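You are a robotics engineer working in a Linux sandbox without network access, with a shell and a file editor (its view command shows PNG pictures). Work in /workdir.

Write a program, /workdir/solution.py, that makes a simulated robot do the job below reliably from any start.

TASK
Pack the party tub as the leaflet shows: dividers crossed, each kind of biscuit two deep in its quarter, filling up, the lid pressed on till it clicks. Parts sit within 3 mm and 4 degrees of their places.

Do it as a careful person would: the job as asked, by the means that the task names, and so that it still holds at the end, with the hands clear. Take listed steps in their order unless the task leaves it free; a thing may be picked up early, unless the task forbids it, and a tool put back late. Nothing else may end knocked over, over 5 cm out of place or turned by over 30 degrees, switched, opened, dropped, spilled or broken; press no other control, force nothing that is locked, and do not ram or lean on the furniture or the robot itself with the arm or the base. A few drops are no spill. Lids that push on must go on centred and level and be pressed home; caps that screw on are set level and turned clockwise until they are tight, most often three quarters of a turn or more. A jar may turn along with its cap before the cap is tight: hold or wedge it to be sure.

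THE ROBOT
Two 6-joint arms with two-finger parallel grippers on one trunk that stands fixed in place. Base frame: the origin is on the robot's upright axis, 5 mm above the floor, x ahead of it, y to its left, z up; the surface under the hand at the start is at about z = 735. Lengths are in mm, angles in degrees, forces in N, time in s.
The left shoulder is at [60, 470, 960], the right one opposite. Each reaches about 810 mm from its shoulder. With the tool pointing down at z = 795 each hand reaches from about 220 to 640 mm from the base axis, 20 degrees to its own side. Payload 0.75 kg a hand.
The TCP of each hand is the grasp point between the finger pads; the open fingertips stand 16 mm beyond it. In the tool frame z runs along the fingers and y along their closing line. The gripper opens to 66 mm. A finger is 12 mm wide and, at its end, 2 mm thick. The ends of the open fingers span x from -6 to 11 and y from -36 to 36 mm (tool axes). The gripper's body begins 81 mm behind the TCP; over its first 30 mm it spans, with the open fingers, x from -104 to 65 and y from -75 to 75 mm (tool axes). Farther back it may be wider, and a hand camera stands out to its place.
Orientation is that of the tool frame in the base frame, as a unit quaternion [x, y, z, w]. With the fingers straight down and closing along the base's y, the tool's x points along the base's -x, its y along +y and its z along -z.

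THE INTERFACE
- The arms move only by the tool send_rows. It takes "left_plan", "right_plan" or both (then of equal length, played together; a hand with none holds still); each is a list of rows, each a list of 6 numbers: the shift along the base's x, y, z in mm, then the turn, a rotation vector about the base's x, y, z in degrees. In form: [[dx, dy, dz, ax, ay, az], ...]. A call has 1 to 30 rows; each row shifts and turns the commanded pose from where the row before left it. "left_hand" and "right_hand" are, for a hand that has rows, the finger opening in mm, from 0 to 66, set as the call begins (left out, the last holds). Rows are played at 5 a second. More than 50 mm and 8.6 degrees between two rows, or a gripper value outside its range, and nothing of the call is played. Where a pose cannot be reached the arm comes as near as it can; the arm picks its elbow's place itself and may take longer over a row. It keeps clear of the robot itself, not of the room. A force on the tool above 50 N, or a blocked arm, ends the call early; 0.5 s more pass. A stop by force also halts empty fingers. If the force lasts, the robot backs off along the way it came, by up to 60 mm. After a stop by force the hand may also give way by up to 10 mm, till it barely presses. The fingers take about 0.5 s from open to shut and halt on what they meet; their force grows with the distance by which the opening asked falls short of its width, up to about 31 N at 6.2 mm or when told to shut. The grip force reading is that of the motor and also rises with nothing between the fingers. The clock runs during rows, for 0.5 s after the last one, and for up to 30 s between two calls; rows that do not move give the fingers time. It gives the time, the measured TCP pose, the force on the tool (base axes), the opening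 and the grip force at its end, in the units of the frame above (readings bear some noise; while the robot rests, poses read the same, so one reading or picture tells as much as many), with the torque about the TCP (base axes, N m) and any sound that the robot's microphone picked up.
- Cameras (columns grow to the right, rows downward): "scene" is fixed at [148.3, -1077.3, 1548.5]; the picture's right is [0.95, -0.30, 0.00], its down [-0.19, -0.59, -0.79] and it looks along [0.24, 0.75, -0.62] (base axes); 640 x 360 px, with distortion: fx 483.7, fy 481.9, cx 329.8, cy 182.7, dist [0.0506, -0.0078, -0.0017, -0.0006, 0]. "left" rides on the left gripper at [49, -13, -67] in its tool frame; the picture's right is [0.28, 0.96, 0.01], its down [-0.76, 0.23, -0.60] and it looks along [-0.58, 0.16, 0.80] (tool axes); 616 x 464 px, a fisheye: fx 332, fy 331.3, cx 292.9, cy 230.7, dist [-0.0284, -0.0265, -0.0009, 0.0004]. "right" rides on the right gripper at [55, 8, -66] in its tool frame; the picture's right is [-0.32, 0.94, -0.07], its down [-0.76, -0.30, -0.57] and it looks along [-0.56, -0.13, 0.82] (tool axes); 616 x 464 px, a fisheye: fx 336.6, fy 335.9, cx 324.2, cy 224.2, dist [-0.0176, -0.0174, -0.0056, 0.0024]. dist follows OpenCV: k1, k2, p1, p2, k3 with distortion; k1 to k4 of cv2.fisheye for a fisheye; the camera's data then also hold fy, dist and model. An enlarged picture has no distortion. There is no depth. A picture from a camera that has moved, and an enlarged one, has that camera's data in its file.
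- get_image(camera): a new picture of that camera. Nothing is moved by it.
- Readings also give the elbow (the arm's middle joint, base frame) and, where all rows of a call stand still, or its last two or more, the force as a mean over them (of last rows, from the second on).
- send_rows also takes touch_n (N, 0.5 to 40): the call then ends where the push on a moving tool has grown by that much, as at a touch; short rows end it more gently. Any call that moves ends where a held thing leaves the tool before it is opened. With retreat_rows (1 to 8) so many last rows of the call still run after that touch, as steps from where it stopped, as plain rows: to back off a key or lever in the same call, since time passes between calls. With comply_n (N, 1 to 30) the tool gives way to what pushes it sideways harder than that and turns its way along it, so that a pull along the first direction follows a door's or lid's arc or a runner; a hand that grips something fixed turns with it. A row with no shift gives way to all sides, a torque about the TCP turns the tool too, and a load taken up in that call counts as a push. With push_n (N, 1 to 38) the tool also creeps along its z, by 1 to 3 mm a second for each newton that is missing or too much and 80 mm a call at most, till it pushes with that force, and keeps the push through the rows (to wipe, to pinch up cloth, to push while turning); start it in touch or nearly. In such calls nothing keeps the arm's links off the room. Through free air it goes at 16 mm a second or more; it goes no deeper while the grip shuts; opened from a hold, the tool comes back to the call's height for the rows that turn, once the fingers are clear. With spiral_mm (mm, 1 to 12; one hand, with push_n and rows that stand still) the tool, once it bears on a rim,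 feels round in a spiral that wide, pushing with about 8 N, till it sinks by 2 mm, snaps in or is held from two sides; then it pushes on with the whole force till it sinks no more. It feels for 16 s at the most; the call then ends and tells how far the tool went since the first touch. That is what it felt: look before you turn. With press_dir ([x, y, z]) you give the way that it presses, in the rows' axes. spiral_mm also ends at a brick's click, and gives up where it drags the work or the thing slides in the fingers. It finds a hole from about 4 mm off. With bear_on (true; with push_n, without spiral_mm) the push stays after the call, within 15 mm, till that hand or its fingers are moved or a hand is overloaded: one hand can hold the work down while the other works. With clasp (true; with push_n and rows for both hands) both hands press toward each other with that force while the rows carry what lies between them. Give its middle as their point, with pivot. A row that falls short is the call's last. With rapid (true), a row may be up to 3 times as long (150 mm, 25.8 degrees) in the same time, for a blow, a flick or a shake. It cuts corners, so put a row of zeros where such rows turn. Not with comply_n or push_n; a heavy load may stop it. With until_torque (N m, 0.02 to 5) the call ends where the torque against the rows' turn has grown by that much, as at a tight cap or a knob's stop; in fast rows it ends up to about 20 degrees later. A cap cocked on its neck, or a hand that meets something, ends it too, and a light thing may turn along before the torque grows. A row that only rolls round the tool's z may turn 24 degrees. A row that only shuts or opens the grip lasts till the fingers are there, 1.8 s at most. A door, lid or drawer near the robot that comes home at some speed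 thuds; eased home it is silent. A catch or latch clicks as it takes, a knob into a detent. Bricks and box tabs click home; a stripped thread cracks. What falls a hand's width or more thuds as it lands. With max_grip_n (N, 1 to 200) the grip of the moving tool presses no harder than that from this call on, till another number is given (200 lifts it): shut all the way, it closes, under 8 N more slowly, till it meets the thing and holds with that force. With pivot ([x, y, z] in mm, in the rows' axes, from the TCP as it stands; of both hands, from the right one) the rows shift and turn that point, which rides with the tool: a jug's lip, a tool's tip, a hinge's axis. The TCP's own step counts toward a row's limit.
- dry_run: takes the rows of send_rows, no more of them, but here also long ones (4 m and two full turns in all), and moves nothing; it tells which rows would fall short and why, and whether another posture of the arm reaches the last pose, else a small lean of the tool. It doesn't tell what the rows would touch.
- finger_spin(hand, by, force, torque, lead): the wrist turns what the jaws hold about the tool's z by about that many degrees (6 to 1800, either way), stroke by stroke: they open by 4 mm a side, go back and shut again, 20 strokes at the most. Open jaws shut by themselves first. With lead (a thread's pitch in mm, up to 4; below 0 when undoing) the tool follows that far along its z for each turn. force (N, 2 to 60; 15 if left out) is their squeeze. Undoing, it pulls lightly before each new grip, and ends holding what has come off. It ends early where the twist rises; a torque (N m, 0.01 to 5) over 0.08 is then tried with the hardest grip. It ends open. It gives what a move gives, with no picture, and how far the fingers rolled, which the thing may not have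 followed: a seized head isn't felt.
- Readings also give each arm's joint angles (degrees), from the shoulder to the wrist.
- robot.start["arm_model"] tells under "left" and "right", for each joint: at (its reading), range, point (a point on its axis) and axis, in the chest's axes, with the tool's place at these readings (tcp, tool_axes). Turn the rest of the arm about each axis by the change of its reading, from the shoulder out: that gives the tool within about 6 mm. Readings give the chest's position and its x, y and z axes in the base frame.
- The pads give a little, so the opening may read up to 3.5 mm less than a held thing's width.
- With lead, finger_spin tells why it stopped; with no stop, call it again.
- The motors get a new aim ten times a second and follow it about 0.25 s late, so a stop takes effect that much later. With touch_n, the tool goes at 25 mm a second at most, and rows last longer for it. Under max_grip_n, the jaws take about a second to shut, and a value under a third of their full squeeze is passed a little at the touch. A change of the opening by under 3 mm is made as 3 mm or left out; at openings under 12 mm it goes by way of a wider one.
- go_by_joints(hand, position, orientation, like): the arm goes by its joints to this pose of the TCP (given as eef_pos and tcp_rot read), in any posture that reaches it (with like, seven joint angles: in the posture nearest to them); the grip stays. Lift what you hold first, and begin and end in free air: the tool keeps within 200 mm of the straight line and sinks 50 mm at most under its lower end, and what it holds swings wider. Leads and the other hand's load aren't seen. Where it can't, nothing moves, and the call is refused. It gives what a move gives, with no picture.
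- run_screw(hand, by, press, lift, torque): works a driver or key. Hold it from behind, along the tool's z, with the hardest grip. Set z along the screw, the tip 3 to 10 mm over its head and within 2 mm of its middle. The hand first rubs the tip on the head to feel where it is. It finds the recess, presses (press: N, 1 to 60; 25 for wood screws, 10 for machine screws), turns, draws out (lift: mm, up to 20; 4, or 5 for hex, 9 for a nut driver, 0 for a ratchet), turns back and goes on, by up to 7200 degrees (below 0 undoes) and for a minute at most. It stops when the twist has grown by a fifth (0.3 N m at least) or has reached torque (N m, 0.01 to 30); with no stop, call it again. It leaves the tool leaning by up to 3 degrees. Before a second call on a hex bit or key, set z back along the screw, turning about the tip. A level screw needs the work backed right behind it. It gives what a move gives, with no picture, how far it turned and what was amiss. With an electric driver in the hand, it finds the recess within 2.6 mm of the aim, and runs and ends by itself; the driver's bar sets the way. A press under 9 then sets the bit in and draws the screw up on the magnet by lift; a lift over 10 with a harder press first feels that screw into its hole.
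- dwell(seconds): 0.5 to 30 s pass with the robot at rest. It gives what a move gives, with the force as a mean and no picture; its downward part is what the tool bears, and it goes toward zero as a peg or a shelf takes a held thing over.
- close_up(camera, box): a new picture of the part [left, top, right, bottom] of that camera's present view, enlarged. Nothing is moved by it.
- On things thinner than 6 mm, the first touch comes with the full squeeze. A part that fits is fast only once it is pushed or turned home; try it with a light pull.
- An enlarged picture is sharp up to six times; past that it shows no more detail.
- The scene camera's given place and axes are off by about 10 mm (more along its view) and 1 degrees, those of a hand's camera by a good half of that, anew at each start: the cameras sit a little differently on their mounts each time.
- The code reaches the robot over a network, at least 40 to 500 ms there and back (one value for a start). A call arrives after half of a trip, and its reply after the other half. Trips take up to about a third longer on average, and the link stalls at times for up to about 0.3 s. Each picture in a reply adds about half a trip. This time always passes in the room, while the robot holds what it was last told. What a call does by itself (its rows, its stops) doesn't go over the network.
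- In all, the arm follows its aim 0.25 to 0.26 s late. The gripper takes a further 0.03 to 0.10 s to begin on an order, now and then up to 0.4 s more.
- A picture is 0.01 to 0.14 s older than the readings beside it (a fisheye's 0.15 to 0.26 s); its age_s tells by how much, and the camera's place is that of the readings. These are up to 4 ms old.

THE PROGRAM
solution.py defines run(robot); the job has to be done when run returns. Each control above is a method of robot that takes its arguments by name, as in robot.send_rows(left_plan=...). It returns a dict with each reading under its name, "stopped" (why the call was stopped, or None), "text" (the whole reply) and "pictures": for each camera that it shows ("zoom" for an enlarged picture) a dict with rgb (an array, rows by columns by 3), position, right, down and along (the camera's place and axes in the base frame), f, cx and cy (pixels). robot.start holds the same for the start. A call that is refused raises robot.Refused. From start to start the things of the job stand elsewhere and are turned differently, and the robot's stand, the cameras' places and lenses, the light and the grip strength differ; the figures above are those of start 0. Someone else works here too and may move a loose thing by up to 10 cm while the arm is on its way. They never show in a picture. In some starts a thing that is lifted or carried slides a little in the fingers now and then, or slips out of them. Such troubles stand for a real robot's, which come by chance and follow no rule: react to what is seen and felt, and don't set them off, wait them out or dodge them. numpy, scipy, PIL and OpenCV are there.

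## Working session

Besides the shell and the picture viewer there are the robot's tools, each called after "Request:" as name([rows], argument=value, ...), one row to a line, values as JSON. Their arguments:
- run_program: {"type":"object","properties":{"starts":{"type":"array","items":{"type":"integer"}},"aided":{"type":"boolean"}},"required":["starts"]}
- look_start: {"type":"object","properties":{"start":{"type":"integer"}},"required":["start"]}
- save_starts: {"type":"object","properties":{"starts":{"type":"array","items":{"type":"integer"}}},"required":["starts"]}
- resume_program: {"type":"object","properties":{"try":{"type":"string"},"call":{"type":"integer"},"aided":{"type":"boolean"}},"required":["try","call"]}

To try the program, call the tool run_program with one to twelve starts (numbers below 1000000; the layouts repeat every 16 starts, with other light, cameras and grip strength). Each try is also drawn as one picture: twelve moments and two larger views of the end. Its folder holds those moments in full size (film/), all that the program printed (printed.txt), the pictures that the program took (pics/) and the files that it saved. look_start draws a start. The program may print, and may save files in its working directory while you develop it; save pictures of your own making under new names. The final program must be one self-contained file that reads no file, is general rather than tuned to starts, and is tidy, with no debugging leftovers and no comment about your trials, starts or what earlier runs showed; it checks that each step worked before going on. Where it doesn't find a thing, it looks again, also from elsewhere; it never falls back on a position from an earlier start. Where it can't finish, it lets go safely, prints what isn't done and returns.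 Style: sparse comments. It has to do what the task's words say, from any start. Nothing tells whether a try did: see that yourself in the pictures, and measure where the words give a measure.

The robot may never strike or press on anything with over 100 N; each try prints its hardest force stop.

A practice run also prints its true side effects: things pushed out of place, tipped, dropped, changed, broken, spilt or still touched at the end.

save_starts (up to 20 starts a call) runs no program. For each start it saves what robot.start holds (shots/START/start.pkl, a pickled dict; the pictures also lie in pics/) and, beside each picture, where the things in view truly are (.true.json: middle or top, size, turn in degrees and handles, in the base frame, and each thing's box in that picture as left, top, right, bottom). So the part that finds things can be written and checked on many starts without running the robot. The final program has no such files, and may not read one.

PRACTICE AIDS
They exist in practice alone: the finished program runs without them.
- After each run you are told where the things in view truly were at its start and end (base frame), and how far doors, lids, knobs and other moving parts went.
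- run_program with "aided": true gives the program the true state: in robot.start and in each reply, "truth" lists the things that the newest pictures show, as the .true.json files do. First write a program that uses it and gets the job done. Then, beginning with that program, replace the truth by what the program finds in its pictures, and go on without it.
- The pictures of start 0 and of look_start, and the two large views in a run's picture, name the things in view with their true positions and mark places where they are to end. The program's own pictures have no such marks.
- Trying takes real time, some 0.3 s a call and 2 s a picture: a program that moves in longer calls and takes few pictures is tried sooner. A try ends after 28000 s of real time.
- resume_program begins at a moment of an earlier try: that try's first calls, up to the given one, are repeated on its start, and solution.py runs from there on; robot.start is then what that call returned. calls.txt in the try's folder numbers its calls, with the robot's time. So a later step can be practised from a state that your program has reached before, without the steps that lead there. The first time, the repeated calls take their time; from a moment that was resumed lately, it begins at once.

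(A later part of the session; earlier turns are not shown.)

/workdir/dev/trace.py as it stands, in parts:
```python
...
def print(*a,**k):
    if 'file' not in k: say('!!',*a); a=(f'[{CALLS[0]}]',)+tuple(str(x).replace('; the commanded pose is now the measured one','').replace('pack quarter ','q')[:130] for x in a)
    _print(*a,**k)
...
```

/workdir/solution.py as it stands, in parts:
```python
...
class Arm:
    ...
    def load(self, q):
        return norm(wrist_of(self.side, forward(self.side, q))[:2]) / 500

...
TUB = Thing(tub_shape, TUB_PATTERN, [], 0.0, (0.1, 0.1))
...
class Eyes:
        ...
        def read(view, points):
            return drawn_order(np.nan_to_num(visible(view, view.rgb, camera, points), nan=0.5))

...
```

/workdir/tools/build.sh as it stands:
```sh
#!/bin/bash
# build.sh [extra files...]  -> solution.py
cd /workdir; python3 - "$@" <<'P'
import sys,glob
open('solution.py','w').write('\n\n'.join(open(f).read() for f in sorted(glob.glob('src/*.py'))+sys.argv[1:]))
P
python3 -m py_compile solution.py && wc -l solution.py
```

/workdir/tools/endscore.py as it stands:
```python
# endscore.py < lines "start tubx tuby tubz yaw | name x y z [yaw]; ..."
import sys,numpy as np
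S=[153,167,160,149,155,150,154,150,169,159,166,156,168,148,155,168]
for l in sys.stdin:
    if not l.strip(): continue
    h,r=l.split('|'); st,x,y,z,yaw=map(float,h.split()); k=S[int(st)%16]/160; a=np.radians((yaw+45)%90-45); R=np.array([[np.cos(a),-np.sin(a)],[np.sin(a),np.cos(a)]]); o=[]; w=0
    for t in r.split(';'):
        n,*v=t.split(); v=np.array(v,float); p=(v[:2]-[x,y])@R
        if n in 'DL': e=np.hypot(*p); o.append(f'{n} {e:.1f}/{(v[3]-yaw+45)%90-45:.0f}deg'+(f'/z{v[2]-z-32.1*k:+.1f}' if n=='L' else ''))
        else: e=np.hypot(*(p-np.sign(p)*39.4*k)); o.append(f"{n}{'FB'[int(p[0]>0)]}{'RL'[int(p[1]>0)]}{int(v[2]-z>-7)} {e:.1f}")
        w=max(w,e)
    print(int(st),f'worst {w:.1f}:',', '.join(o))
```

Request:
run_program(starts=[187,188,189,190])

```text
start 187: the program ran to its end; ended at 803 s after 462 calls; force stops 0; side effects: none; picture: runs/075_start187/film.png
truly, at the start (base frame, mm): party tub middle [352.0, -269.0, 760.0], turned 170.0 degrees; tub divider middle [315.0, -572.0, 762.0], turned 176.0 degrees; tub divider middle [303.0, -637.0, 762.0], turned 175.0 degrees; chocolate biscuit middle [322.0, 148.0, 747.0], turned -97.0 degrees; chocolate biscuit middle [409.0, 38.0, 747.0], turned -176.0 degrees; pandan biscuit middle [422.0, 129.0, 747.0], turned -43.0 degrees; pandan biscuit middle [374.0, -83.0, 747.0], turned 98.0 degrees; strawberry biscuit middle [295.0, -66.0, 747.0], turned -103.0 degrees; strawberry biscuit middle [344.0, 62.0, 747.0], turned 175.0 degrees; butter biscuit middle [327.0, -14.0, 747.0], turned 141.0 degrees; butter biscuit middle [383.0, -9.0, 747.0], turned 35.0 degrees; tub lid middle [326.0, -450.0, 761.0], turned 84.0 degrees; biscuit tray middle [355.0, 31.0, 742.0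], turned -102.0 degrees; lower bearing block middle [537.0, 198.0, 746.0], turned -79.0 degrees; middle bearing block middle [599.0, 92.0, 757.0], turned -109.0 degrees; lid board middle [314.0, -516.0, 747.0], turned -95.0 degrees
truly, at the end (base frame, mm): party tub middle [349.0, -270.0, 760.0], turned 170.0 degrees; tub divider middle [350.0, -270.0, 758.0], turned -100.0 degrees; tub divider middle [350.0, -269.0, 758.0], turned 170.0 degrees; chocolate biscuit middle [394.0, -239.0, 759.0], turned -106.0 degrees; chocolate biscuit middle [393.0, -240.0, 747.0], turned -115.0 degrees; pandan biscuit middle [381.0, -315.0, 759.0], turned -127.0 degrees; pandan biscuit middle [380.0, -315.0, 747.0], turned 54.0 degrees; strawberry biscuit middle [305.0, -301.0, 759.0], turned -21.0 degrees; butter biscuit middle [320.0, -225.0, 747.0], turned 157.0 degrees; butter biscuit middle [319.0, -224.0, 759.0], turned 67.0 degrees; tub lid middle [349.0, -270.0, 792.0], turned 170.0 degrees; lid board middle [314.0, -516.0, 747.0], turned -96.0 degrees; handwheel roller middle [610.0, 618.0, 772.0], turned -71.0 degrees; lower bearing block middle [543.0, 252.0, 746.0], turned -72.0 degrees; lower bearing block middle [537.0, 198.0, 746.0], turned -79.0 degrees; roller rest middle [645.0, 645.0, 756.0], turned -71.0 degrees
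pack the biscuits: the strawberry biscuit 8 has moved

start 188: the program ran to its end; ended at 928 s after 553 calls; force stops 0; side effects: none; picture: runs/075_start188/film.png
truly, at the start (base frame, mm): party tub middle [360.0, -156.0, 758.0], turned -89.0 degrees; tub divider middle [311.0, -524.0, 760.0], turned 169.0 degrees; tub divider middle [300.0, -581.0, 760.0], turned 169.0 degrees; chocolate biscuit middle [341.0, 194.0, 744.0], turned 145.0 degrees; chocolate biscuit middle [344.0, 134.0, 744.0], turned 177.0 degrees; pandan biscuit middle [404.0, 207.0, 744.0], turned -132.0 degrees; pandan biscuit middle [422.0, 56.0, 744.0], turned 56.0 degrees; strawberry biscuit middle [338.0, 76.0, 744.0], turned -72.0 degrees; strawberry biscuit middle [330.0, 9.0, 744.0], turned -158.0 degrees; butter biscuit middle [412.0, 120.0, 744.0], turned 60.0 degrees; butter biscuit middle [418.0, -15.0, 744.0], turned -55.0 degrees; tub lid middle [336.0, -399.0, 759.0], turned 87.0 degrees; biscuit tray middle [376.0, 100.0, 738.0], turned -93.0 degrees; lower bearing block middle [504.0, 266.0, 743.0], turned -71.0 degrees; lower bearing block middle [473.0, 314.0, 743.0], turned -60.0 degrees; middle bearing block middle [568.0, 205.0, 754.0], turned -100.0 degrees
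truly, at the end (base frame, mm): party tub middle [357.0, -158.0, 758.0], turned -89.0 degrees; tub divider middle [357.0, -158.0, 756.0], turned -89.0 degrees; tub divider middle [357.0, -157.0, 756.0], turned -179.0 degrees; chocolate biscuit middle [396.0, -115.0, 757.0], turned 175.0 degrees; chocolate biscuit middle [397.0, -114.0, 744.0], turned -109.0 degrees; pandan biscuit middle [398.0, -198.0, 757.0], turned -179.0 degrees; pandan biscuit middle [398.0, -197.0, 744.0], turned -19.0 degrees; strawberry biscuit middle [315.0, -200.0, 757.0], turned -40.0 degrees; strawberry biscuit middle [315.0, -199.0, 744.0], turned -98.0 degrees; butter biscuit middle [315.0, -116.0, 757.0], turned 89.0 degrees; butter biscuit middle [315.0, -117.0, 744.0], turned -101.0 degrees; tub lid middle [357.0, -158.0, 793.0], turned 91.0 degrees; lid board middle [325.0, -451.0, 744.0], turned -101.0 degrees; lower bearing block middle [473.0, 314.0, 743.0], turned -60.0 degrees; lower bearing block middle [504.0, 266.0, 743.0], turned -71.0 degrees; upper bearing block middle [629.0, 364.0, 753.0], turned -54.0 degrees

start 189: the program ran to its end; ended at 1062 s after 691 calls; force stops 0; side effects: none; picture: runs/075_start189/film.png
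truly, at the start (base frame, mm): party tub middle [443.0, -149.0, 758.0], turned -88.0 degrees; tub divider middle [541.0, -462.0, 760.0], turned 157.0 degrees; tub divider middle [513.0, -490.0, 760.0], turned 156.0 degrees; pandan biscuit middle [468.0, 17.0, 746.0], turned -148.0 degrees; pandan biscuit middle [543.0, 207.0, 746.0], turned -123.0 degrees; chocolate biscuit middle [555.0, 148.0, 746.0], turned -120.0 degrees; chocolate biscuit middle [550.0, 80.0, 746.0], turned 59.0 degrees; strawberry biscuit middle [523.0, 21.0, 746.0], turned 37.0 degrees; strawberry biscuit middle [464.0, 213.0, 746.0], turned -19.0 degrees; butter biscuit middle [473.0, 140.0, 746.0], turned 39.0 degrees; butter biscuit middle [455.0, 89.0, 746.0], turned 64.0 degrees; tub lid middle [531.0, -323.0, 759.0], turned 4.0 degrees; biscuit tray middle [509.0, 111.0, 741.0], turned -96.0 degrees; lower bearing block middle [585.0, 321.0, 745.0], turned -87.0 degrees
truly, at the end (base frame, mm): party tub middle [440.0, -151.0, 758.0], turned -88.0 degrees; tub divider middle [440.0, -150.0, 756.0], turned -88.0 degrees; tub divider middle [440.0, -150.0, 756.0], turned -178.0 degrees; pandan biscuit middle [474.0, -112.0, 746.0], turned 168.0 degrees; pandan biscuit middle [476.0, -112.0, 757.0], turned 165.0 degrees; chocolate biscuit middle [477.0, -185.0, 757.0], turned 152.0 degrees; chocolate biscuit middle [478.0, -185.0, 746.0], turned -15.0 degrees; strawberry biscuit middle [406.0, -186.0, 746.0], turned -23.0 degrees; strawberry biscuit middle [406.0, -186.0, 757.0], turned -107.0 degrees; butter biscuit middle [404.0, -115.0, 757.0], turned -21.0 degrees; butter biscuit middle [402.0, -115.0, 746.0], turned -84.0 degrees; tub lid middle [440.0, -151.0, 788.0], turned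 2.0 degrees; lid board middle [567.0, -402.0, 746.0], turned -113.0 degrees; lower bearing block middle [574.0, 398.0, 745.0], turned -80.0 degrees; lower bearing block middle [585.0, 321.0, 745.0], turned -87.0 degrees; middle bearing block middle [660.0, 393.0, 757.0], turned -118.0 degrees
pack the biscuits: the chocolate biscuit 10 has moved

start 190: the program ran to its end; ended at 853 s after 490 calls; force stops 0; side effects: none; picture: runs/075_start190/film.png
truly, at the start (base frame, mm): party tub middle [329.0, -77.0, 754.0], turned -90.0 degrees; tub divider middle [349.0, -409.0, 756.0], turned -174.0 degrees; tub divider middle [355.0, -462.0, 756.0], turned -156.0 degrees; chocolate biscuit middle [364.0, 186.0, 741.0], turned -153.0 degrees; chocolate biscuit middle [385.0, 128.0, 741.0], turned 51.0 degrees; pandan biscuit middle [370.0, 242.0, 741.0], turned 24.0 degrees; pandan biscuit middle [315.0, 108.0, 741.0], turned 38.0 degrees; strawberry biscuit middle [289.0, 312.0, 741.0], turned 10.0 degrees; strawberry biscuit middle [301.0, 175.0, 741.0], turned 46.0 degrees; butter biscuit middle [288.0, 235.0, 741.0], turned 57.0 degrees; butter biscuit middle [357.0, 305.0, 741.0], turned -122.0 degrees; tub lid middle [411.0, -289.0, 755.0], turned -74.0 degrees; middle bearing block middle [507.0, 401.0, 754.0], turned -78.0 degrees; lower bearing block middle [447.0, 326.0, 741.0], turned -91.0 degrees; middle bearing block middle [523.0, 330.0, 754.0], turned -83.0 degrees; lower bearing block middle [459.0, 443.0, 741.0], turned -27.0 degrees
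truly, at the end (base frame, mm): party tub middle [328.0, -79.0, 754.0], turned -90.0 degrees; tub divider middle [328.0, -79.0, 752.0], turned -90.0 degrees; tub divider middle [328.0, -79.0, 752.0], turned 180.0 degrees; chocolate biscuit middle [365.0, -42.0, 741.0], turned -18.0 degrees; chocolate biscuit middle [365.0, -42.0, 753.0], turned 155.0 degrees; pandan biscuit middle [366.0, -116.0, 753.0], turned -21.0 degrees; pandan biscuit middle [365.0, -116.0, 741.0], turned 67.0 degrees; strawberry biscuit middle [289.0, -117.0, 753.0], turned -5.0 degrees; strawberry biscuit middle [289.0, -117.0, 741.0], turned 60.0 degrees; butter biscuit middle [291.0, -42.0, 741.0], turned 11.0 degrees; butter biscuit middle [291.0, -40.0, 753.0], turned 178.0 degrees; tub lid middle [328.0, -79.0, 786.0], turned 0.0 degrees; lid board middle [342.0, -341.0, 741.0], turned -84.0 degrees; lower bearing block middle [459.0, 443.0, 741.0], turned -27.0 degrees; middle bearing block middle [507.0, 401.0, 754.0], turned -78.0 degrees; lower bearing block middle [447.0, 326.0, 741.0], turned -91.0 degrees
pack the biscuits: the butter biscuit 5 has moved
```

```bash
cd /workdir && python3 tools/endscore.py <<'E'
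187 349 -270 760 170 | D 350 -270 758 -100; D 350 -269 758 170; c 394 -239 759; c 393 -240 747; p 381 -315 759; p 380 -315 747; s 305 -301 759; b 320 -225 747; b 319 -224 759; L 349 -270 792 170
188 357 -158 758 -89 | D 357 -158 756 -89; D 357 -157 756 -179; c 396 -115 757; c 397 -114 744; p 398 -198 757; p 398 -197 744; s 315 -200 757; s 315 -199 744; b 315 -116 757; b 315 -117 744; L 357 -158 793 91
189 440 -151 758 -88 | D 440 -150 756 -88; D 440 -150 756 -178; p 474 -112 746; p 476 -112 757; c 477 -185 757; c 478 -185 746; s 406 -186 746; s 406 -186 757; b 404 -115 757; b 402 -115 746; L 440 -151 788 2
190 328 -79 754 -90 | D 328 -79 752 -90; D 328 -79 752 180; c 365 -42 741; c 365 -42 753; p 366 -116 753; p 365 -116 741; s 289 -117 753; s 289 -117 741; b 291 -42 741; b 291 -40 753; L 328 -79 786 0
E
cat runs/066_*/printed.txt runs/075_*/printed.txt | sed 's/ [0-9]\+ / /; s/the [a-z]* biscuit /a biscuit /' | sort | uniq -c
cp dev/endlook.py solution.py
```

```text
187 worst 2.2: D 1.0/0deg, D 1.4/0deg, cBL1 0.5, cBL0 1.3, pBR1 1.0, pBR0 0.5, sFR1 0.5, bFL0 2.2, bFL1 1.9, L 0.0/0deg/z+0.7
188 worst 2.0: D 0.0/0deg, D 1.0/0deg, cBL1 1.9, cBL0 2.0, pBR1 1.3, pBR0 2.0, sFR1 1.4, sFR0 1.7, bFL1 1.4, bFL0 0.4, L 0.0/0deg/z+1.3
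189 worst 2.9: D 1.0/0deg, D 1.0/0deg, pBL0 1.7, pBL1 1.6, cBR1 1.3, cBR0 1.2, sFR0 2.9, sFR1 2.9, bFL1 1.9, bFL0 0.9, L 0.0/0deg/z+0.3
190 worst 1.7: D 0.0/0deg, D 0.0/0deg, cBL0 1.7, cBL1 1.7, pBR1 1.2, pBR0 1.7, sFR1 0.8, sFR0 0.8, bFL0 1.7, bFL1 1.4, L 0.0/0deg/z+0.9
      1 pack the biscuits: a biscuit has left the fingers
      8 pack the biscuits: a biscuit has moved
      1 press the lid on: the lid lies askew on the tub
```

Request:
resume_program(try="075_start187", call=462, aided=true)

```text
start 187: the program ran to its end; ended at 822 s after 15 calls; force stops 0; side effects: none; picture: runs/076_start187/film.png
truly, at the start (base frame, mm): party tub middle [352.0, -269.0, 760.0], turned 170.0 degrees; tub divider middle [315.0, -572.0, 762.0], turned 176.0 degrees; tub divider middle [303.0, -637.0, 762.0], turned 175.0 degrees; chocolate biscuit middle [322.0, 148.0, 747.0], turned -97.0 degrees; chocolate biscuit middle [409.0, 38.0, 747.0], turned -176.0 degrees; pandan biscuit middle [422.0, 129.0, 747.0], turned -43.0 degrees; pandan biscuit middle [374.0, -83.0, 747.0], turned 98.0 degrees; strawberry biscuit middle [295.0, -66.0, 747.0], turned -103.0 degrees; strawberry biscuit middle [344.0, 62.0, 747.0], turned 175.0 degrees; butter biscuit middle [327.0, -14.0, 747.0], turned 141.0 degrees; butter biscuit middle [383.0, -9.0, 747.0], turned 35.0 degrees; tub lid middle [326.0, -450.0, 761.0], turned 84.0 degrees; biscuit tray middle [355.0, 31.0, 742.0], turned -102.0 degrees; lower bearing block middle [537.0, 198.0, 746.0], turned -79.0 degrees; middle bearing block middle [599.0, 92.0, 757.0], turned -109.0 degrees; lid board middle [314.0, -516.0, 747.0], turned -95.0 degrees
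truly, at the end (base frame, mm): party tub middle [349.0, -270.0, 760.0], turned 170.0 degrees; tub divider middle [350.0, -270.0, 758.0], turned -100.0 degrees; tub divider middle [350.0, -269.0, 758.0], turned 170.0 degrees; chocolate biscuit middle [394.0, -239.0, 759.0], turned -106.0 degrees; chocolate biscuit middle [393.0, -240.0, 747.0], turned -115.0 degrees; pandan biscuit middle [381.0, -315.0, 759.0], turned -127.0 degrees; strawberry biscuit middle [305.0, -301.0, 759.0], turned -21.0 degrees; butter biscuit middle [320.0, -225.0, 747.0], turned 157.0 degrees; butter biscuit middle [319.0, -224.0, 759.0], turned 67.0 degrees; tub lid middle [349.0, -270.0, 792.0], turned 170.0 degrees; lid board middle [314.0, -516.0, 747.0], turned -96.0 degrees; handwheel roller middle [610.0, 618.0, 772.0], turned -71.0 degrees; roller rest middle [645.0, 645.0, 756.0], turned -71.0 degrees; plain roller middle [689.0, 654.0, 772.0], turned -71.0 degrees
k 0.975; bFL 2.2 z-13 [41.0, 41.0, 12.0] [741.0, 753.0] t0; bFL 1.9 z-1 [41.0, 41.0, 12.0] [753.0, 765.0] t0; cBL 1.3 z-13 [41.0, 41.0, 12.0] [741.0, 753.0] t0; cBL 0.5 z-1 [41.0, 41.0, 12.0] [753.0, 765.0] t0; pBR 0.5 z-13 [41.0, 41.0, 12.0] [741.0, 753.0] t0; pBR 1.0 z-1 [41.0, 41.0, 12.0] [753.0, 765.0] t0; y tub 0.0 0deg z0; y tub leaflet 432.8 -7deg z110; sFR 1.3 z-13 [41.0, 41.0, 12.0] [741.0, 753.0] t0; sFR 0.5 z-1 [41.0, 41.0, 12.0] [753.0, 765.0] t0; divider 1.0 0deg z-2; divider 1.4 0deg z-2; lid 0.0 0deg z32
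```

```bash
cd /workdir && cp final_066.py solution.py && md5sum solution.py runs/066_start175/solution.py runs/075_start190/solution.py && python3 -m py_compile solution.py && grep -nE "open\(|pickle|truth|imwrite|imread|TODO" solution.py; grep -nE "^\s*#|  # " solution.py | grep -v -- "-----" | cut -c1-150; tail -22 solution.py
```

```text
566d54bc585dbc4a06b859f9b702c2e0  solution.py
566d54bc585dbc4a06b859f9b702c2e0  runs/066_start175/solution.py
566d54bc585dbc4a06b859f9b702c2e0  runs/075_start190/solution.py
182:# An outline is a list of (channel, pieces, roughness in mm). A piece of edge is three points:
183:# its middle, its end, and a point on the side where the channel is higher.
223:        # a divider has much the colour of the table, so any edge counts for something
238:        # colour ratios put a blurred edge too far into its darker side
266:            # neighbouring pieces share their errors
290:# Sizes are those of a tub 160 mm wide; the scale of the set at hand is estimated from the pictures.
291:# Each shape has its origin in the middle of its foot and gives the outline seen from an eye.
301:# the lowest corners of the gripper's body and camera, in the tool's frame
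596:        # one of the two points beside a clear wall may be seen through it
633:# front left, front right, back right, back left: in the tub, and as drawn on the leaflet
746:        # a large patch of the same colour would gain by swelling
832:        # for each joint, the covariance of its command and its friction
992:            # asked for less than its least step, the gripper makes that step, or none, and bears down no further
1000:            # a step must not begin in touch
1262:            # each biscuit entered corrects the camera's place
1303:            # another kind may cover this one
1418:# the loaded hand swings outward as it comes down
1944:        # turned aside, its ends pass the rim with room to spare
2115:            # up to about 100 degrees it stands on its rim, beyond that it falls on its face
2169:        # touching down would drag what lies below; the fingers get deeper if they lean away from the wall
2229:            # through the clear walls, as the dividers would be in the way
2275:        # the play in the joints makes the tips fall short, so the camera tells how far is left
2297:        # sliding may dent the biscuit or take the tub along, so it comes second
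def run(robot):
    job = Job(robot)

    def attempt(label, step, tries):
        for count in range(tries):
            try:
                if count:
                    job.recover()
                step()
                return True
            except Exception as problem:
                print(f"{label}: {problem}")
        return False

    steps = [("look the table over", job.survey, 2), ("find clear spots", job.find_clear_spots, 2),
             ("read the leaflet", job.read_leaflet, 2), ("cross the dividers", job.cross_dividers, 8),
             ("pack the biscuits", job.pack_biscuits, 12), ("press the lid on", job.close_tub, 8)]
    while steps and attempt(*steps[0]):
        del steps[0]
    attempt("clear the hands", job.withdraw, 3)
    if steps:
        print("Not done:", "; ".join(label for label, _, _ in steps))
```

```bash
cd /workdir && tools/build.sh && md5sum solution.py && tools/build.sh dev/trace.py
```

```text
2478 solution.py
566d54bc585dbc4a06b859f9b702c2e0  solution.py
2645 solution.py
```

Request:
run_program(starts=[179,189], aided=true)

```text
start 179: the program ran to its end; ended at 1069 s after 603 calls; force stops 0; side effects: none; picture: runs/077_start179/film.png
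truly, at the start (base frame, mm): party tub middle [486.0, -114.0, 769.0], turned -84.0 degrees; tub divider middle [628.0, -431.0, 771.0], turned -163.0 degrees; tub divider middle [663.0, -468.0, 771.0], turned -136.0 degrees; chocolate biscuit middle [433.0, 33.0, 757.0], turned 94.0 degrees; chocolate biscuit middle [332.0, 154.0, 757.0], turned -49.0 degrees; pandan biscuit middle [431.0, 150.0, 757.0], turned 166.0 degrees; pandan biscuit middle [410.0, 84.0, 757.0], turned -93.0 degrees; strawberry biscuit middle [399.0, 249.0, 757.0], turned -66.0 degrees; strawberry biscuit middle [347.0, 101.0, 757.0], turned -86.0 degrees; butter biscuit middle [334.0, 217.0, 757.0], turned 6.0 degrees; butter biscuit middle [342.0, 6.0, 757.0], turned -169.0 degrees; tub lid middle [576.0, -302.0, 770.0], turned -21.0 degrees; biscuit tray middle [382.0, 133.0, 752.0], turned -84.0 degrees; lower bearing block middle [508.0, 288.0, 757.0], turned -56.0 degrees; lower bearing block middle [461.0, 365.0, 757.0], turned -35.0 degrees; middle bearing block middle [620.0, 282.0, 769.0], turned -16.0 degrees
truly, at the end (base frame, mm): party tub middle [486.0, -115.0, 769.0], turned -84.0 degrees; tub divider middle [486.0, -115.0, 767.0], turned -84.0 degrees; tub divider middle [486.0, -115.0, 767.0], turned -174.0 degrees; chocolate biscuit middle [518.0, -75.0, 768.0], turned -142.0 degrees; pandan biscuit middle [525.0, -146.0, 768.0], turned -65.0 degrees; pandan biscuit middle [526.0, -146.0, 757.0], turned -174.0 degrees; strawberry biscuit middle [453.0, -155.0, 768.0], turned -161.0 degrees; strawberry biscuit middle [454.0, -155.0, 757.0], turned 178.0 degrees; butter biscuit middle [447.0, -83.0, 768.0], turned -57.0 degrees; butter biscuit middle [447.0, -83.0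, 757.0], turned 146.0 degrees; tub lid middle [486.0, -115.0, 799.0], turned 6.0 degrees; lower bearing block middle [461.0, 365.0, 757.0], turned -35.0 degrees; middle bearing block middle [528.0, 437.0, 769.0], turned -78.0 degrees; lower bearing block middle [508.0, 288.0, 757.0], turned -56.0 degrees; handwheel roller middle [397.0, 759.0, 785.0], turned -66.0 degrees; lid board middle [583.0, -383.0, 757.0], turned -47.0 degrees
[251] pack the biscuits: the chocolate biscuit 7 has moved

start 189: the program ran to its end; ended at 1039 s after 679 calls; force stops 0; side effects: none; picture: runs/077_start189/film.png
truly, at the start (base frame, mm): party tub middle [443.0, -149.0, 758.0], turned -88.0 degrees; tub divider middle [541.0, -462.0, 760.0], turned 157.0 degrees; tub divider middle [513.0, -490.0, 760.0], turned 156.0 degrees; pandan biscuit middle [468.0, 17.0, 746.0], turned -148.0 degrees; pandan biscuit middle [543.0, 207.0, 746.0], turned -123.0 degrees; chocolate biscuit middle [555.0, 148.0, 746.0], turned -120.0 degrees; chocolate biscuit middle [550.0, 80.0, 746.0], turned 59.0 degrees; strawberry biscuit middle [523.0, 21.0, 746.0], turned 37.0 degrees; strawberry biscuit middle [464.0, 213.0, 746.0], turned -19.0 degrees; butter biscuit middle [473.0, 140.0, 746.0], turned 39.0 degrees; butter biscuit middle [455.0, 89.0, 746.0], turned 64.0 degrees; tub lid middle [531.0, -323.0, 759.0], turned 4.0 degrees; biscuit tray middle [509.0, 111.0, 741.0], turned -96.0 degrees; lower bearing block middle [585.0, 321.0, 745.0], turned -87.0 degrees
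truly, at the end (base frame, mm): party tub middle [444.0, -149.0, 758.0], turned -88.0 degrees; tub divider middle [444.0, -150.0, 756.0], turned -88.0 degrees; tub divider middle [444.0, -150.0, 756.0], turned -178.0 degrees; pandan biscuit middle [480.0, -113.0, 746.0], turned 167.0 degrees; pandan biscuit middle [480.0, -113.0, 757.0], turned 162.0 degrees; chocolate biscuit middle [482.0, -185.0, 757.0], turned 167.0 degrees; chocolate biscuit middle [482.0, -184.0, 746.0], turned -15.0 degrees; strawberry biscuit middle [410.0, -186.0, 746.0], turned 38.0 degrees; strawberry biscuit middle [408.0, -187.0, 757.0], turned -92.0 degrees; butter biscuit middle [406.0, -114.0, 757.0], turned -5.0 degrees; butter biscuit middle [407.0, -114.0, 746.0], turned 49.0 degrees; tub lid middle [444.0, -149.0, 788.0], turned 2.0 degrees; lid board middle [567.0, -402.0, 746.0], turned -113.0 degrees; lower bearing block middle [574.0, 398.0, 745.0], turned -80.0 degrees; lower bearing block middle [585.0, 321.0, 745.0], turned -87.0 degrees; middle bearing block middle [660.0, 393.0, 757.0], turned -118.0 degrees
```

```bash
cd /workdir && cp final_066.py solution.py && md5sum solution.py && python3 tools/score.py 077 | cut -c1-200; python3 - <<'E'
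import pickle,numpy as np,glob,re
np.set_printoptions(precision=1,suppress=True)
for d in sorted(glob.glob('/workdir/runs/077_*')):
    print(d[-8:])
    for l in open(d+'/trace.txt'):
        if 'PLACE st' in l or '!!' in l or 'sort_out' in l: print(' ',l.strip()[:110])
    print('  own:',' '.join(m.group(1)+m.group(2).replace('  ',' ') for m in re.finditer(r'(\[\d+\])\s+TUB est[^|]*?st (\[.*?\])',open(d+'/trace.txt').read())))
    L=pickle.load(open(d+'/log.pkl','rb')); last=None; out=[]
    for n,e in enumerate(L):
        T=e[2].get('truth') or []; tub=[t for t in T if t['name']=='party tub']
        if not tub: continue
        tub=tub[0]; k=tub['size'][0]/160; a=np.radians((tub['yaw']+45)%90-45); R=np.array([[np.cos(a),-np.sin(a)],[np.sin(a),np.cos(a)]])
        for t in T:
            p=(np.array(t['centre'])-tub['centre'])[:2]@R
            if t['name'].startswith('straw') and abs(p).max()<60 and t['foot_top_z'][0]-tub['foot_top_z'][0]<5:
                s=str(p+39.4*k)
                if s!=last: out.append(f'[{n}]{s}'); last=s
    print('  true lower:',' '.join(out))
E
```

```text
566d54bc585dbc4a06b859f9b702c2e0  solution.py
start179 11 ccppbbss worst BR1 2.1 ang 0 1.8 0.7 1.7 2.1 1.5 1.5 0.7 0.5 0.0 0.0 0.0 snap
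start189 11 ppccbbss worst BL0 1.7 ang 0 1.7 0.7 0.7 0.7 0.9 1.3 1.7 0.9 1.0 1.4 0.0 snap
start179
  [186]    PLACE st r L 0 [-0.4  0.2  4.2] tilt 1 pitch 1 room 0.3 toolx [-1.0  0.0]
  [251] !! pack the biscuits: the chocolate biscuit 7 has moved
  [395]    PLACE st r L 1 [-0.3  0.4  4.8] tilt 1 pitch 0 room 4.2 toolx [-1.0 -0.0]
  [399] == sort_out strawberry biscuit 8
  [422]    PLACE st r L 1 [-0.0 -0.0  2.9] tilt 0 pitch 0 room 2.4 toolx [-1.0  0.0]
  [485] == sort_out pandan biscuit 5
  own: [190][ 0.5 -0.2] [247][ 0.3 -0.1] [290][ 0.2 -0.2] [345][ 0.2 -0.2] [399][0.6 2.2] [417][ 0.2 -0.2] [426][-0.5 -0.2] [485][-0.6 -0.2] [506][-0.6 -0.2] [516][-0.6 -0.2] [572][-0.6 -0.3]
  true lower: [187][-0.3  0.4] [423][0.7 0.3] [596][-0.3  0.4] [599][0.7 0.3]
start189
  [170] == sort_out butter biscuit 4
  [264]    PLACE st r L 0 [0.3 0.7 4.6] tilt 1 pitch 2 room -0.4 toolx [-1.0  0.0]
  [268] == sort_out strawberry biscuit 9
  [290]    PLACE st r L 0 [0.6 0.1 4.9] tilt 2 pitch 0 room 0.5 toolx [-1.0  0.0]
  [513]    PLACE st r L 1 [-0.6 -0.1  2.9] tilt 0 pitch 0 room 3.9 toolx [-1.0 -0.0]
  own: [268][0.9 1.8] [294][1.0 0.9] [354][1.0 0.9] [391][0.8 0.8] [453][0.8 0.9] [517][-0.5 -0.2] [588][-0.5 -0.2] [649][-0.6 -0.3]
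  true lower: [265][0.2 2.7] [266][0.2 1.7] [275][-0.8  1.7] [288][-0.9 -1.3] [289][0.2 0.7] [291][1.2 1.7] [351][0.2 1.7] [677][0.2 0.7] [678][1.2 0.7]
```

Request:
run_program(starts=[191])

```text
start 191: the program ran to its end; ended at 979 s after 589 calls; force stops 0; side effects: none; picture: runs/078_start191/film.png
truly, at the start (base frame, mm): party tub middle [439.0, -220.0, 759.0], turned -98.0 degrees; tub divider middle [407.0, -584.0, 761.0], turned 176.0 degrees; tub divider middle [396.0, -625.0, 761.0], turned 172.0 degrees; chocolate biscuit middle [345.0, 28.0, 745.0], turned -92.0 degrees; chocolate biscuit middle [308.0, 98.0, 745.0], turned -51.0 degrees; pandan biscuit middle [388.0, 65.0, 745.0], turned -82.0 degrees; pandan biscuit middle [360.0, 135.0, 745.0], turned -164.0 degrees; strawberry biscuit middle [415.0, 2.0, 745.0], turned -84.0 degrees; strawberry biscuit middle [290.0, 162.0, 745.0], turned 84.0 degrees; butter biscuit middle [359.0, -46.0, 745.0], turned -37.0 degrees; butter biscuit middle [366.0, 205.0, 745.0], turned 0.0 degrees; tub lid middle [417.0, -448.0, 760.0], turned 107.0 degrees; biscuit tray middle [353.0, 81.0, 739.0], turned -73.0 degrees; middle bearing block middle [529.0, 190.0, 754.0], turned -27.0 degrees; lower bearing block middle [476.0, 230.0, 743.0], turned -56.0 degrees; middle bearing block middle [483.0, 303.0, 754.0], turned -136.0 degrees
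truly, at the end (base frame, mm): party tub middle [439.0, -219.0, 759.0], turned -98.0 degrees; tub divider middle [439.0, -219.0, 756.0], turned -98.0 degrees; tub divider middle [439.0, -219.0, 756.0], turned 172.0 degrees; chocolate biscuit middle [486.0, -186.0, 745.0], turned -151.0 degrees; chocolate biscuit middle [486.0, -184.0, 757.0], turned -127.0 degrees; pandan biscuit middle [475.0, -265.0, 745.0], turned -128.0 degrees; pandan biscuit middle [475.0, -265.0, 757.0], turned 131.0 degrees; strawberry biscuit middle [391.0, -254.0, 745.0], turned -144.0 degrees; strawberry biscuit middle [393.0, -253.0, 757.0], turned 78.0 degrees; butter biscuit middle [405.0, -173.0, 745.0], turned 71.0 degrees; butter biscuit middle [403.0, -171.0, 757.0], turned 96.0 degrees; tub lid middle [439.0, -219.0, 793.0], turned 172.0 degrees; lid board middle [412.0, -511.0, 745.0], turned -94.0 degrees; handwheel roller middle [370.0, 666.0, 769.0], turned -28.0 degrees; lower bearing block middle [409.0, 321.0, 743.0], turned -94.0 degrees; middle bearing block middle [483.0, 303.0, 754.0], turned -136.0 degrees
pack the biscuits: the butter biscuit 2 has left the fingers
pack the biscuits: the chocolate biscuit 7 has moved
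```

```bash
cd /workdir && python3 tools/endscore.py <<'E'
191 439 -219 759 -98 | D 439 -219 756 -98; D 439 -219 756 172; c 486 -186 745; c 486 -184 757; p 475 -265 745; p 475 -265 757; s 391 -254 745; s 393 -253 757; b 405 -173 745; b 403 -171 757; L 439 -219 793 172
E
md5sum solution.py runs/078_start191/solution.py; for p in "has moved" "left the fingers" "askew" "Not done"; do echo "$p: $(grep -l "$p" runs/066_*/printed.txt runs/075_*/printed.txt runs/078_*/printed.txt | wc -l) tries"; done
```

```text
191 worst 2.2: D 0.0/0deg, D 0.0/0deg, cBL0 2.2, cBL1 0.3, pBR0 1.1, pBR1 1.1, sFR0 1.3, sFR1 1.4, bFL0 1.4, bFL1 1.5, L 0.0/0deg/z+0.3
566d54bc585dbc4a06b859f9b702c2e0  solution.py
566d54bc585dbc4a06b859f9b702c2e0  runs/078_start191/solution.py
has moved: 9 tries
left the fingers: 2 tries
askew: 1 tries
Not done: 0 tries
```

View /workdir/runs/078_start191/film.png

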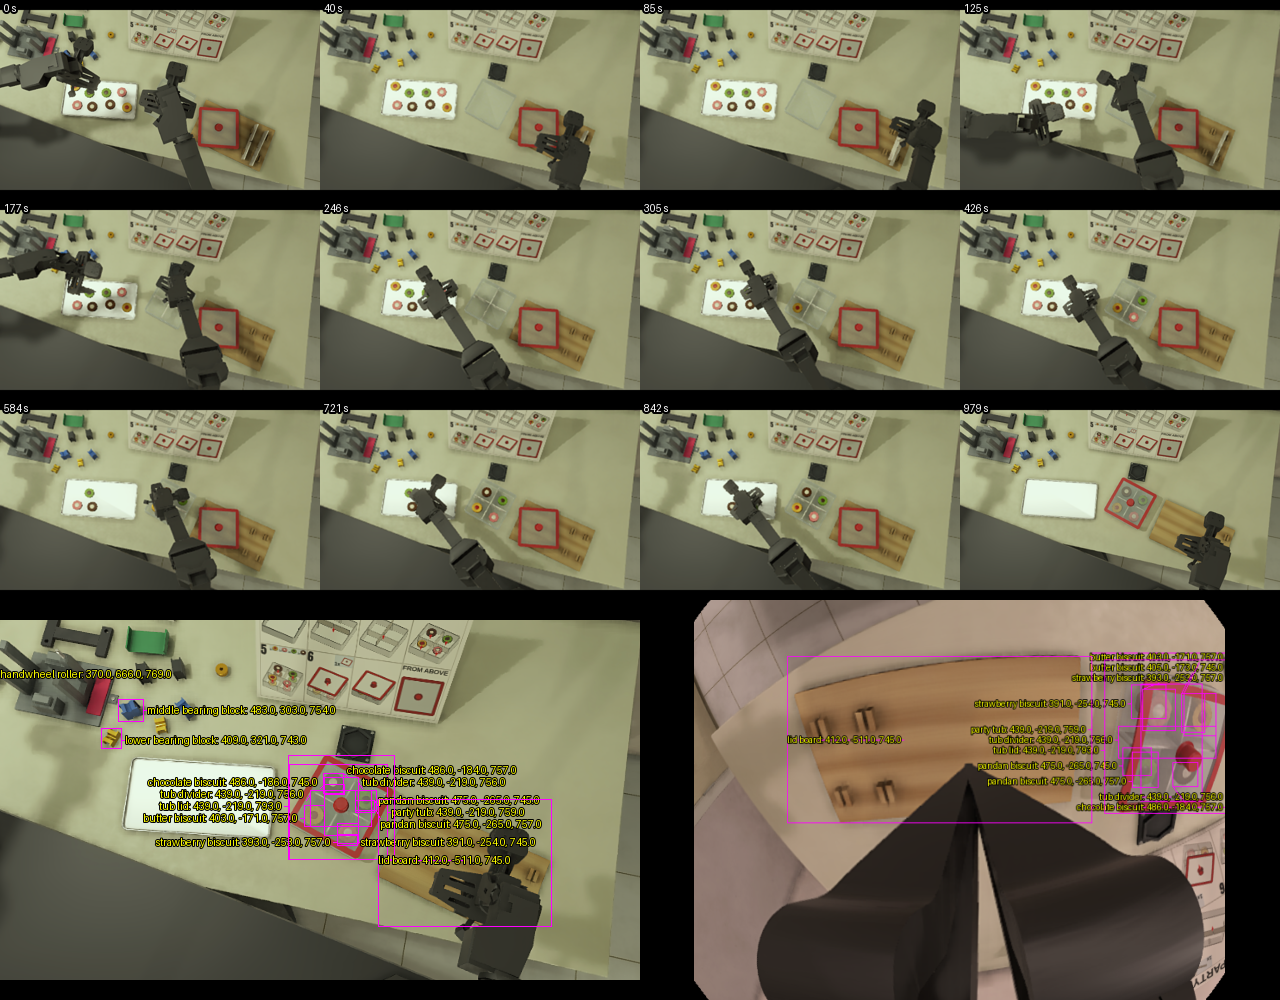

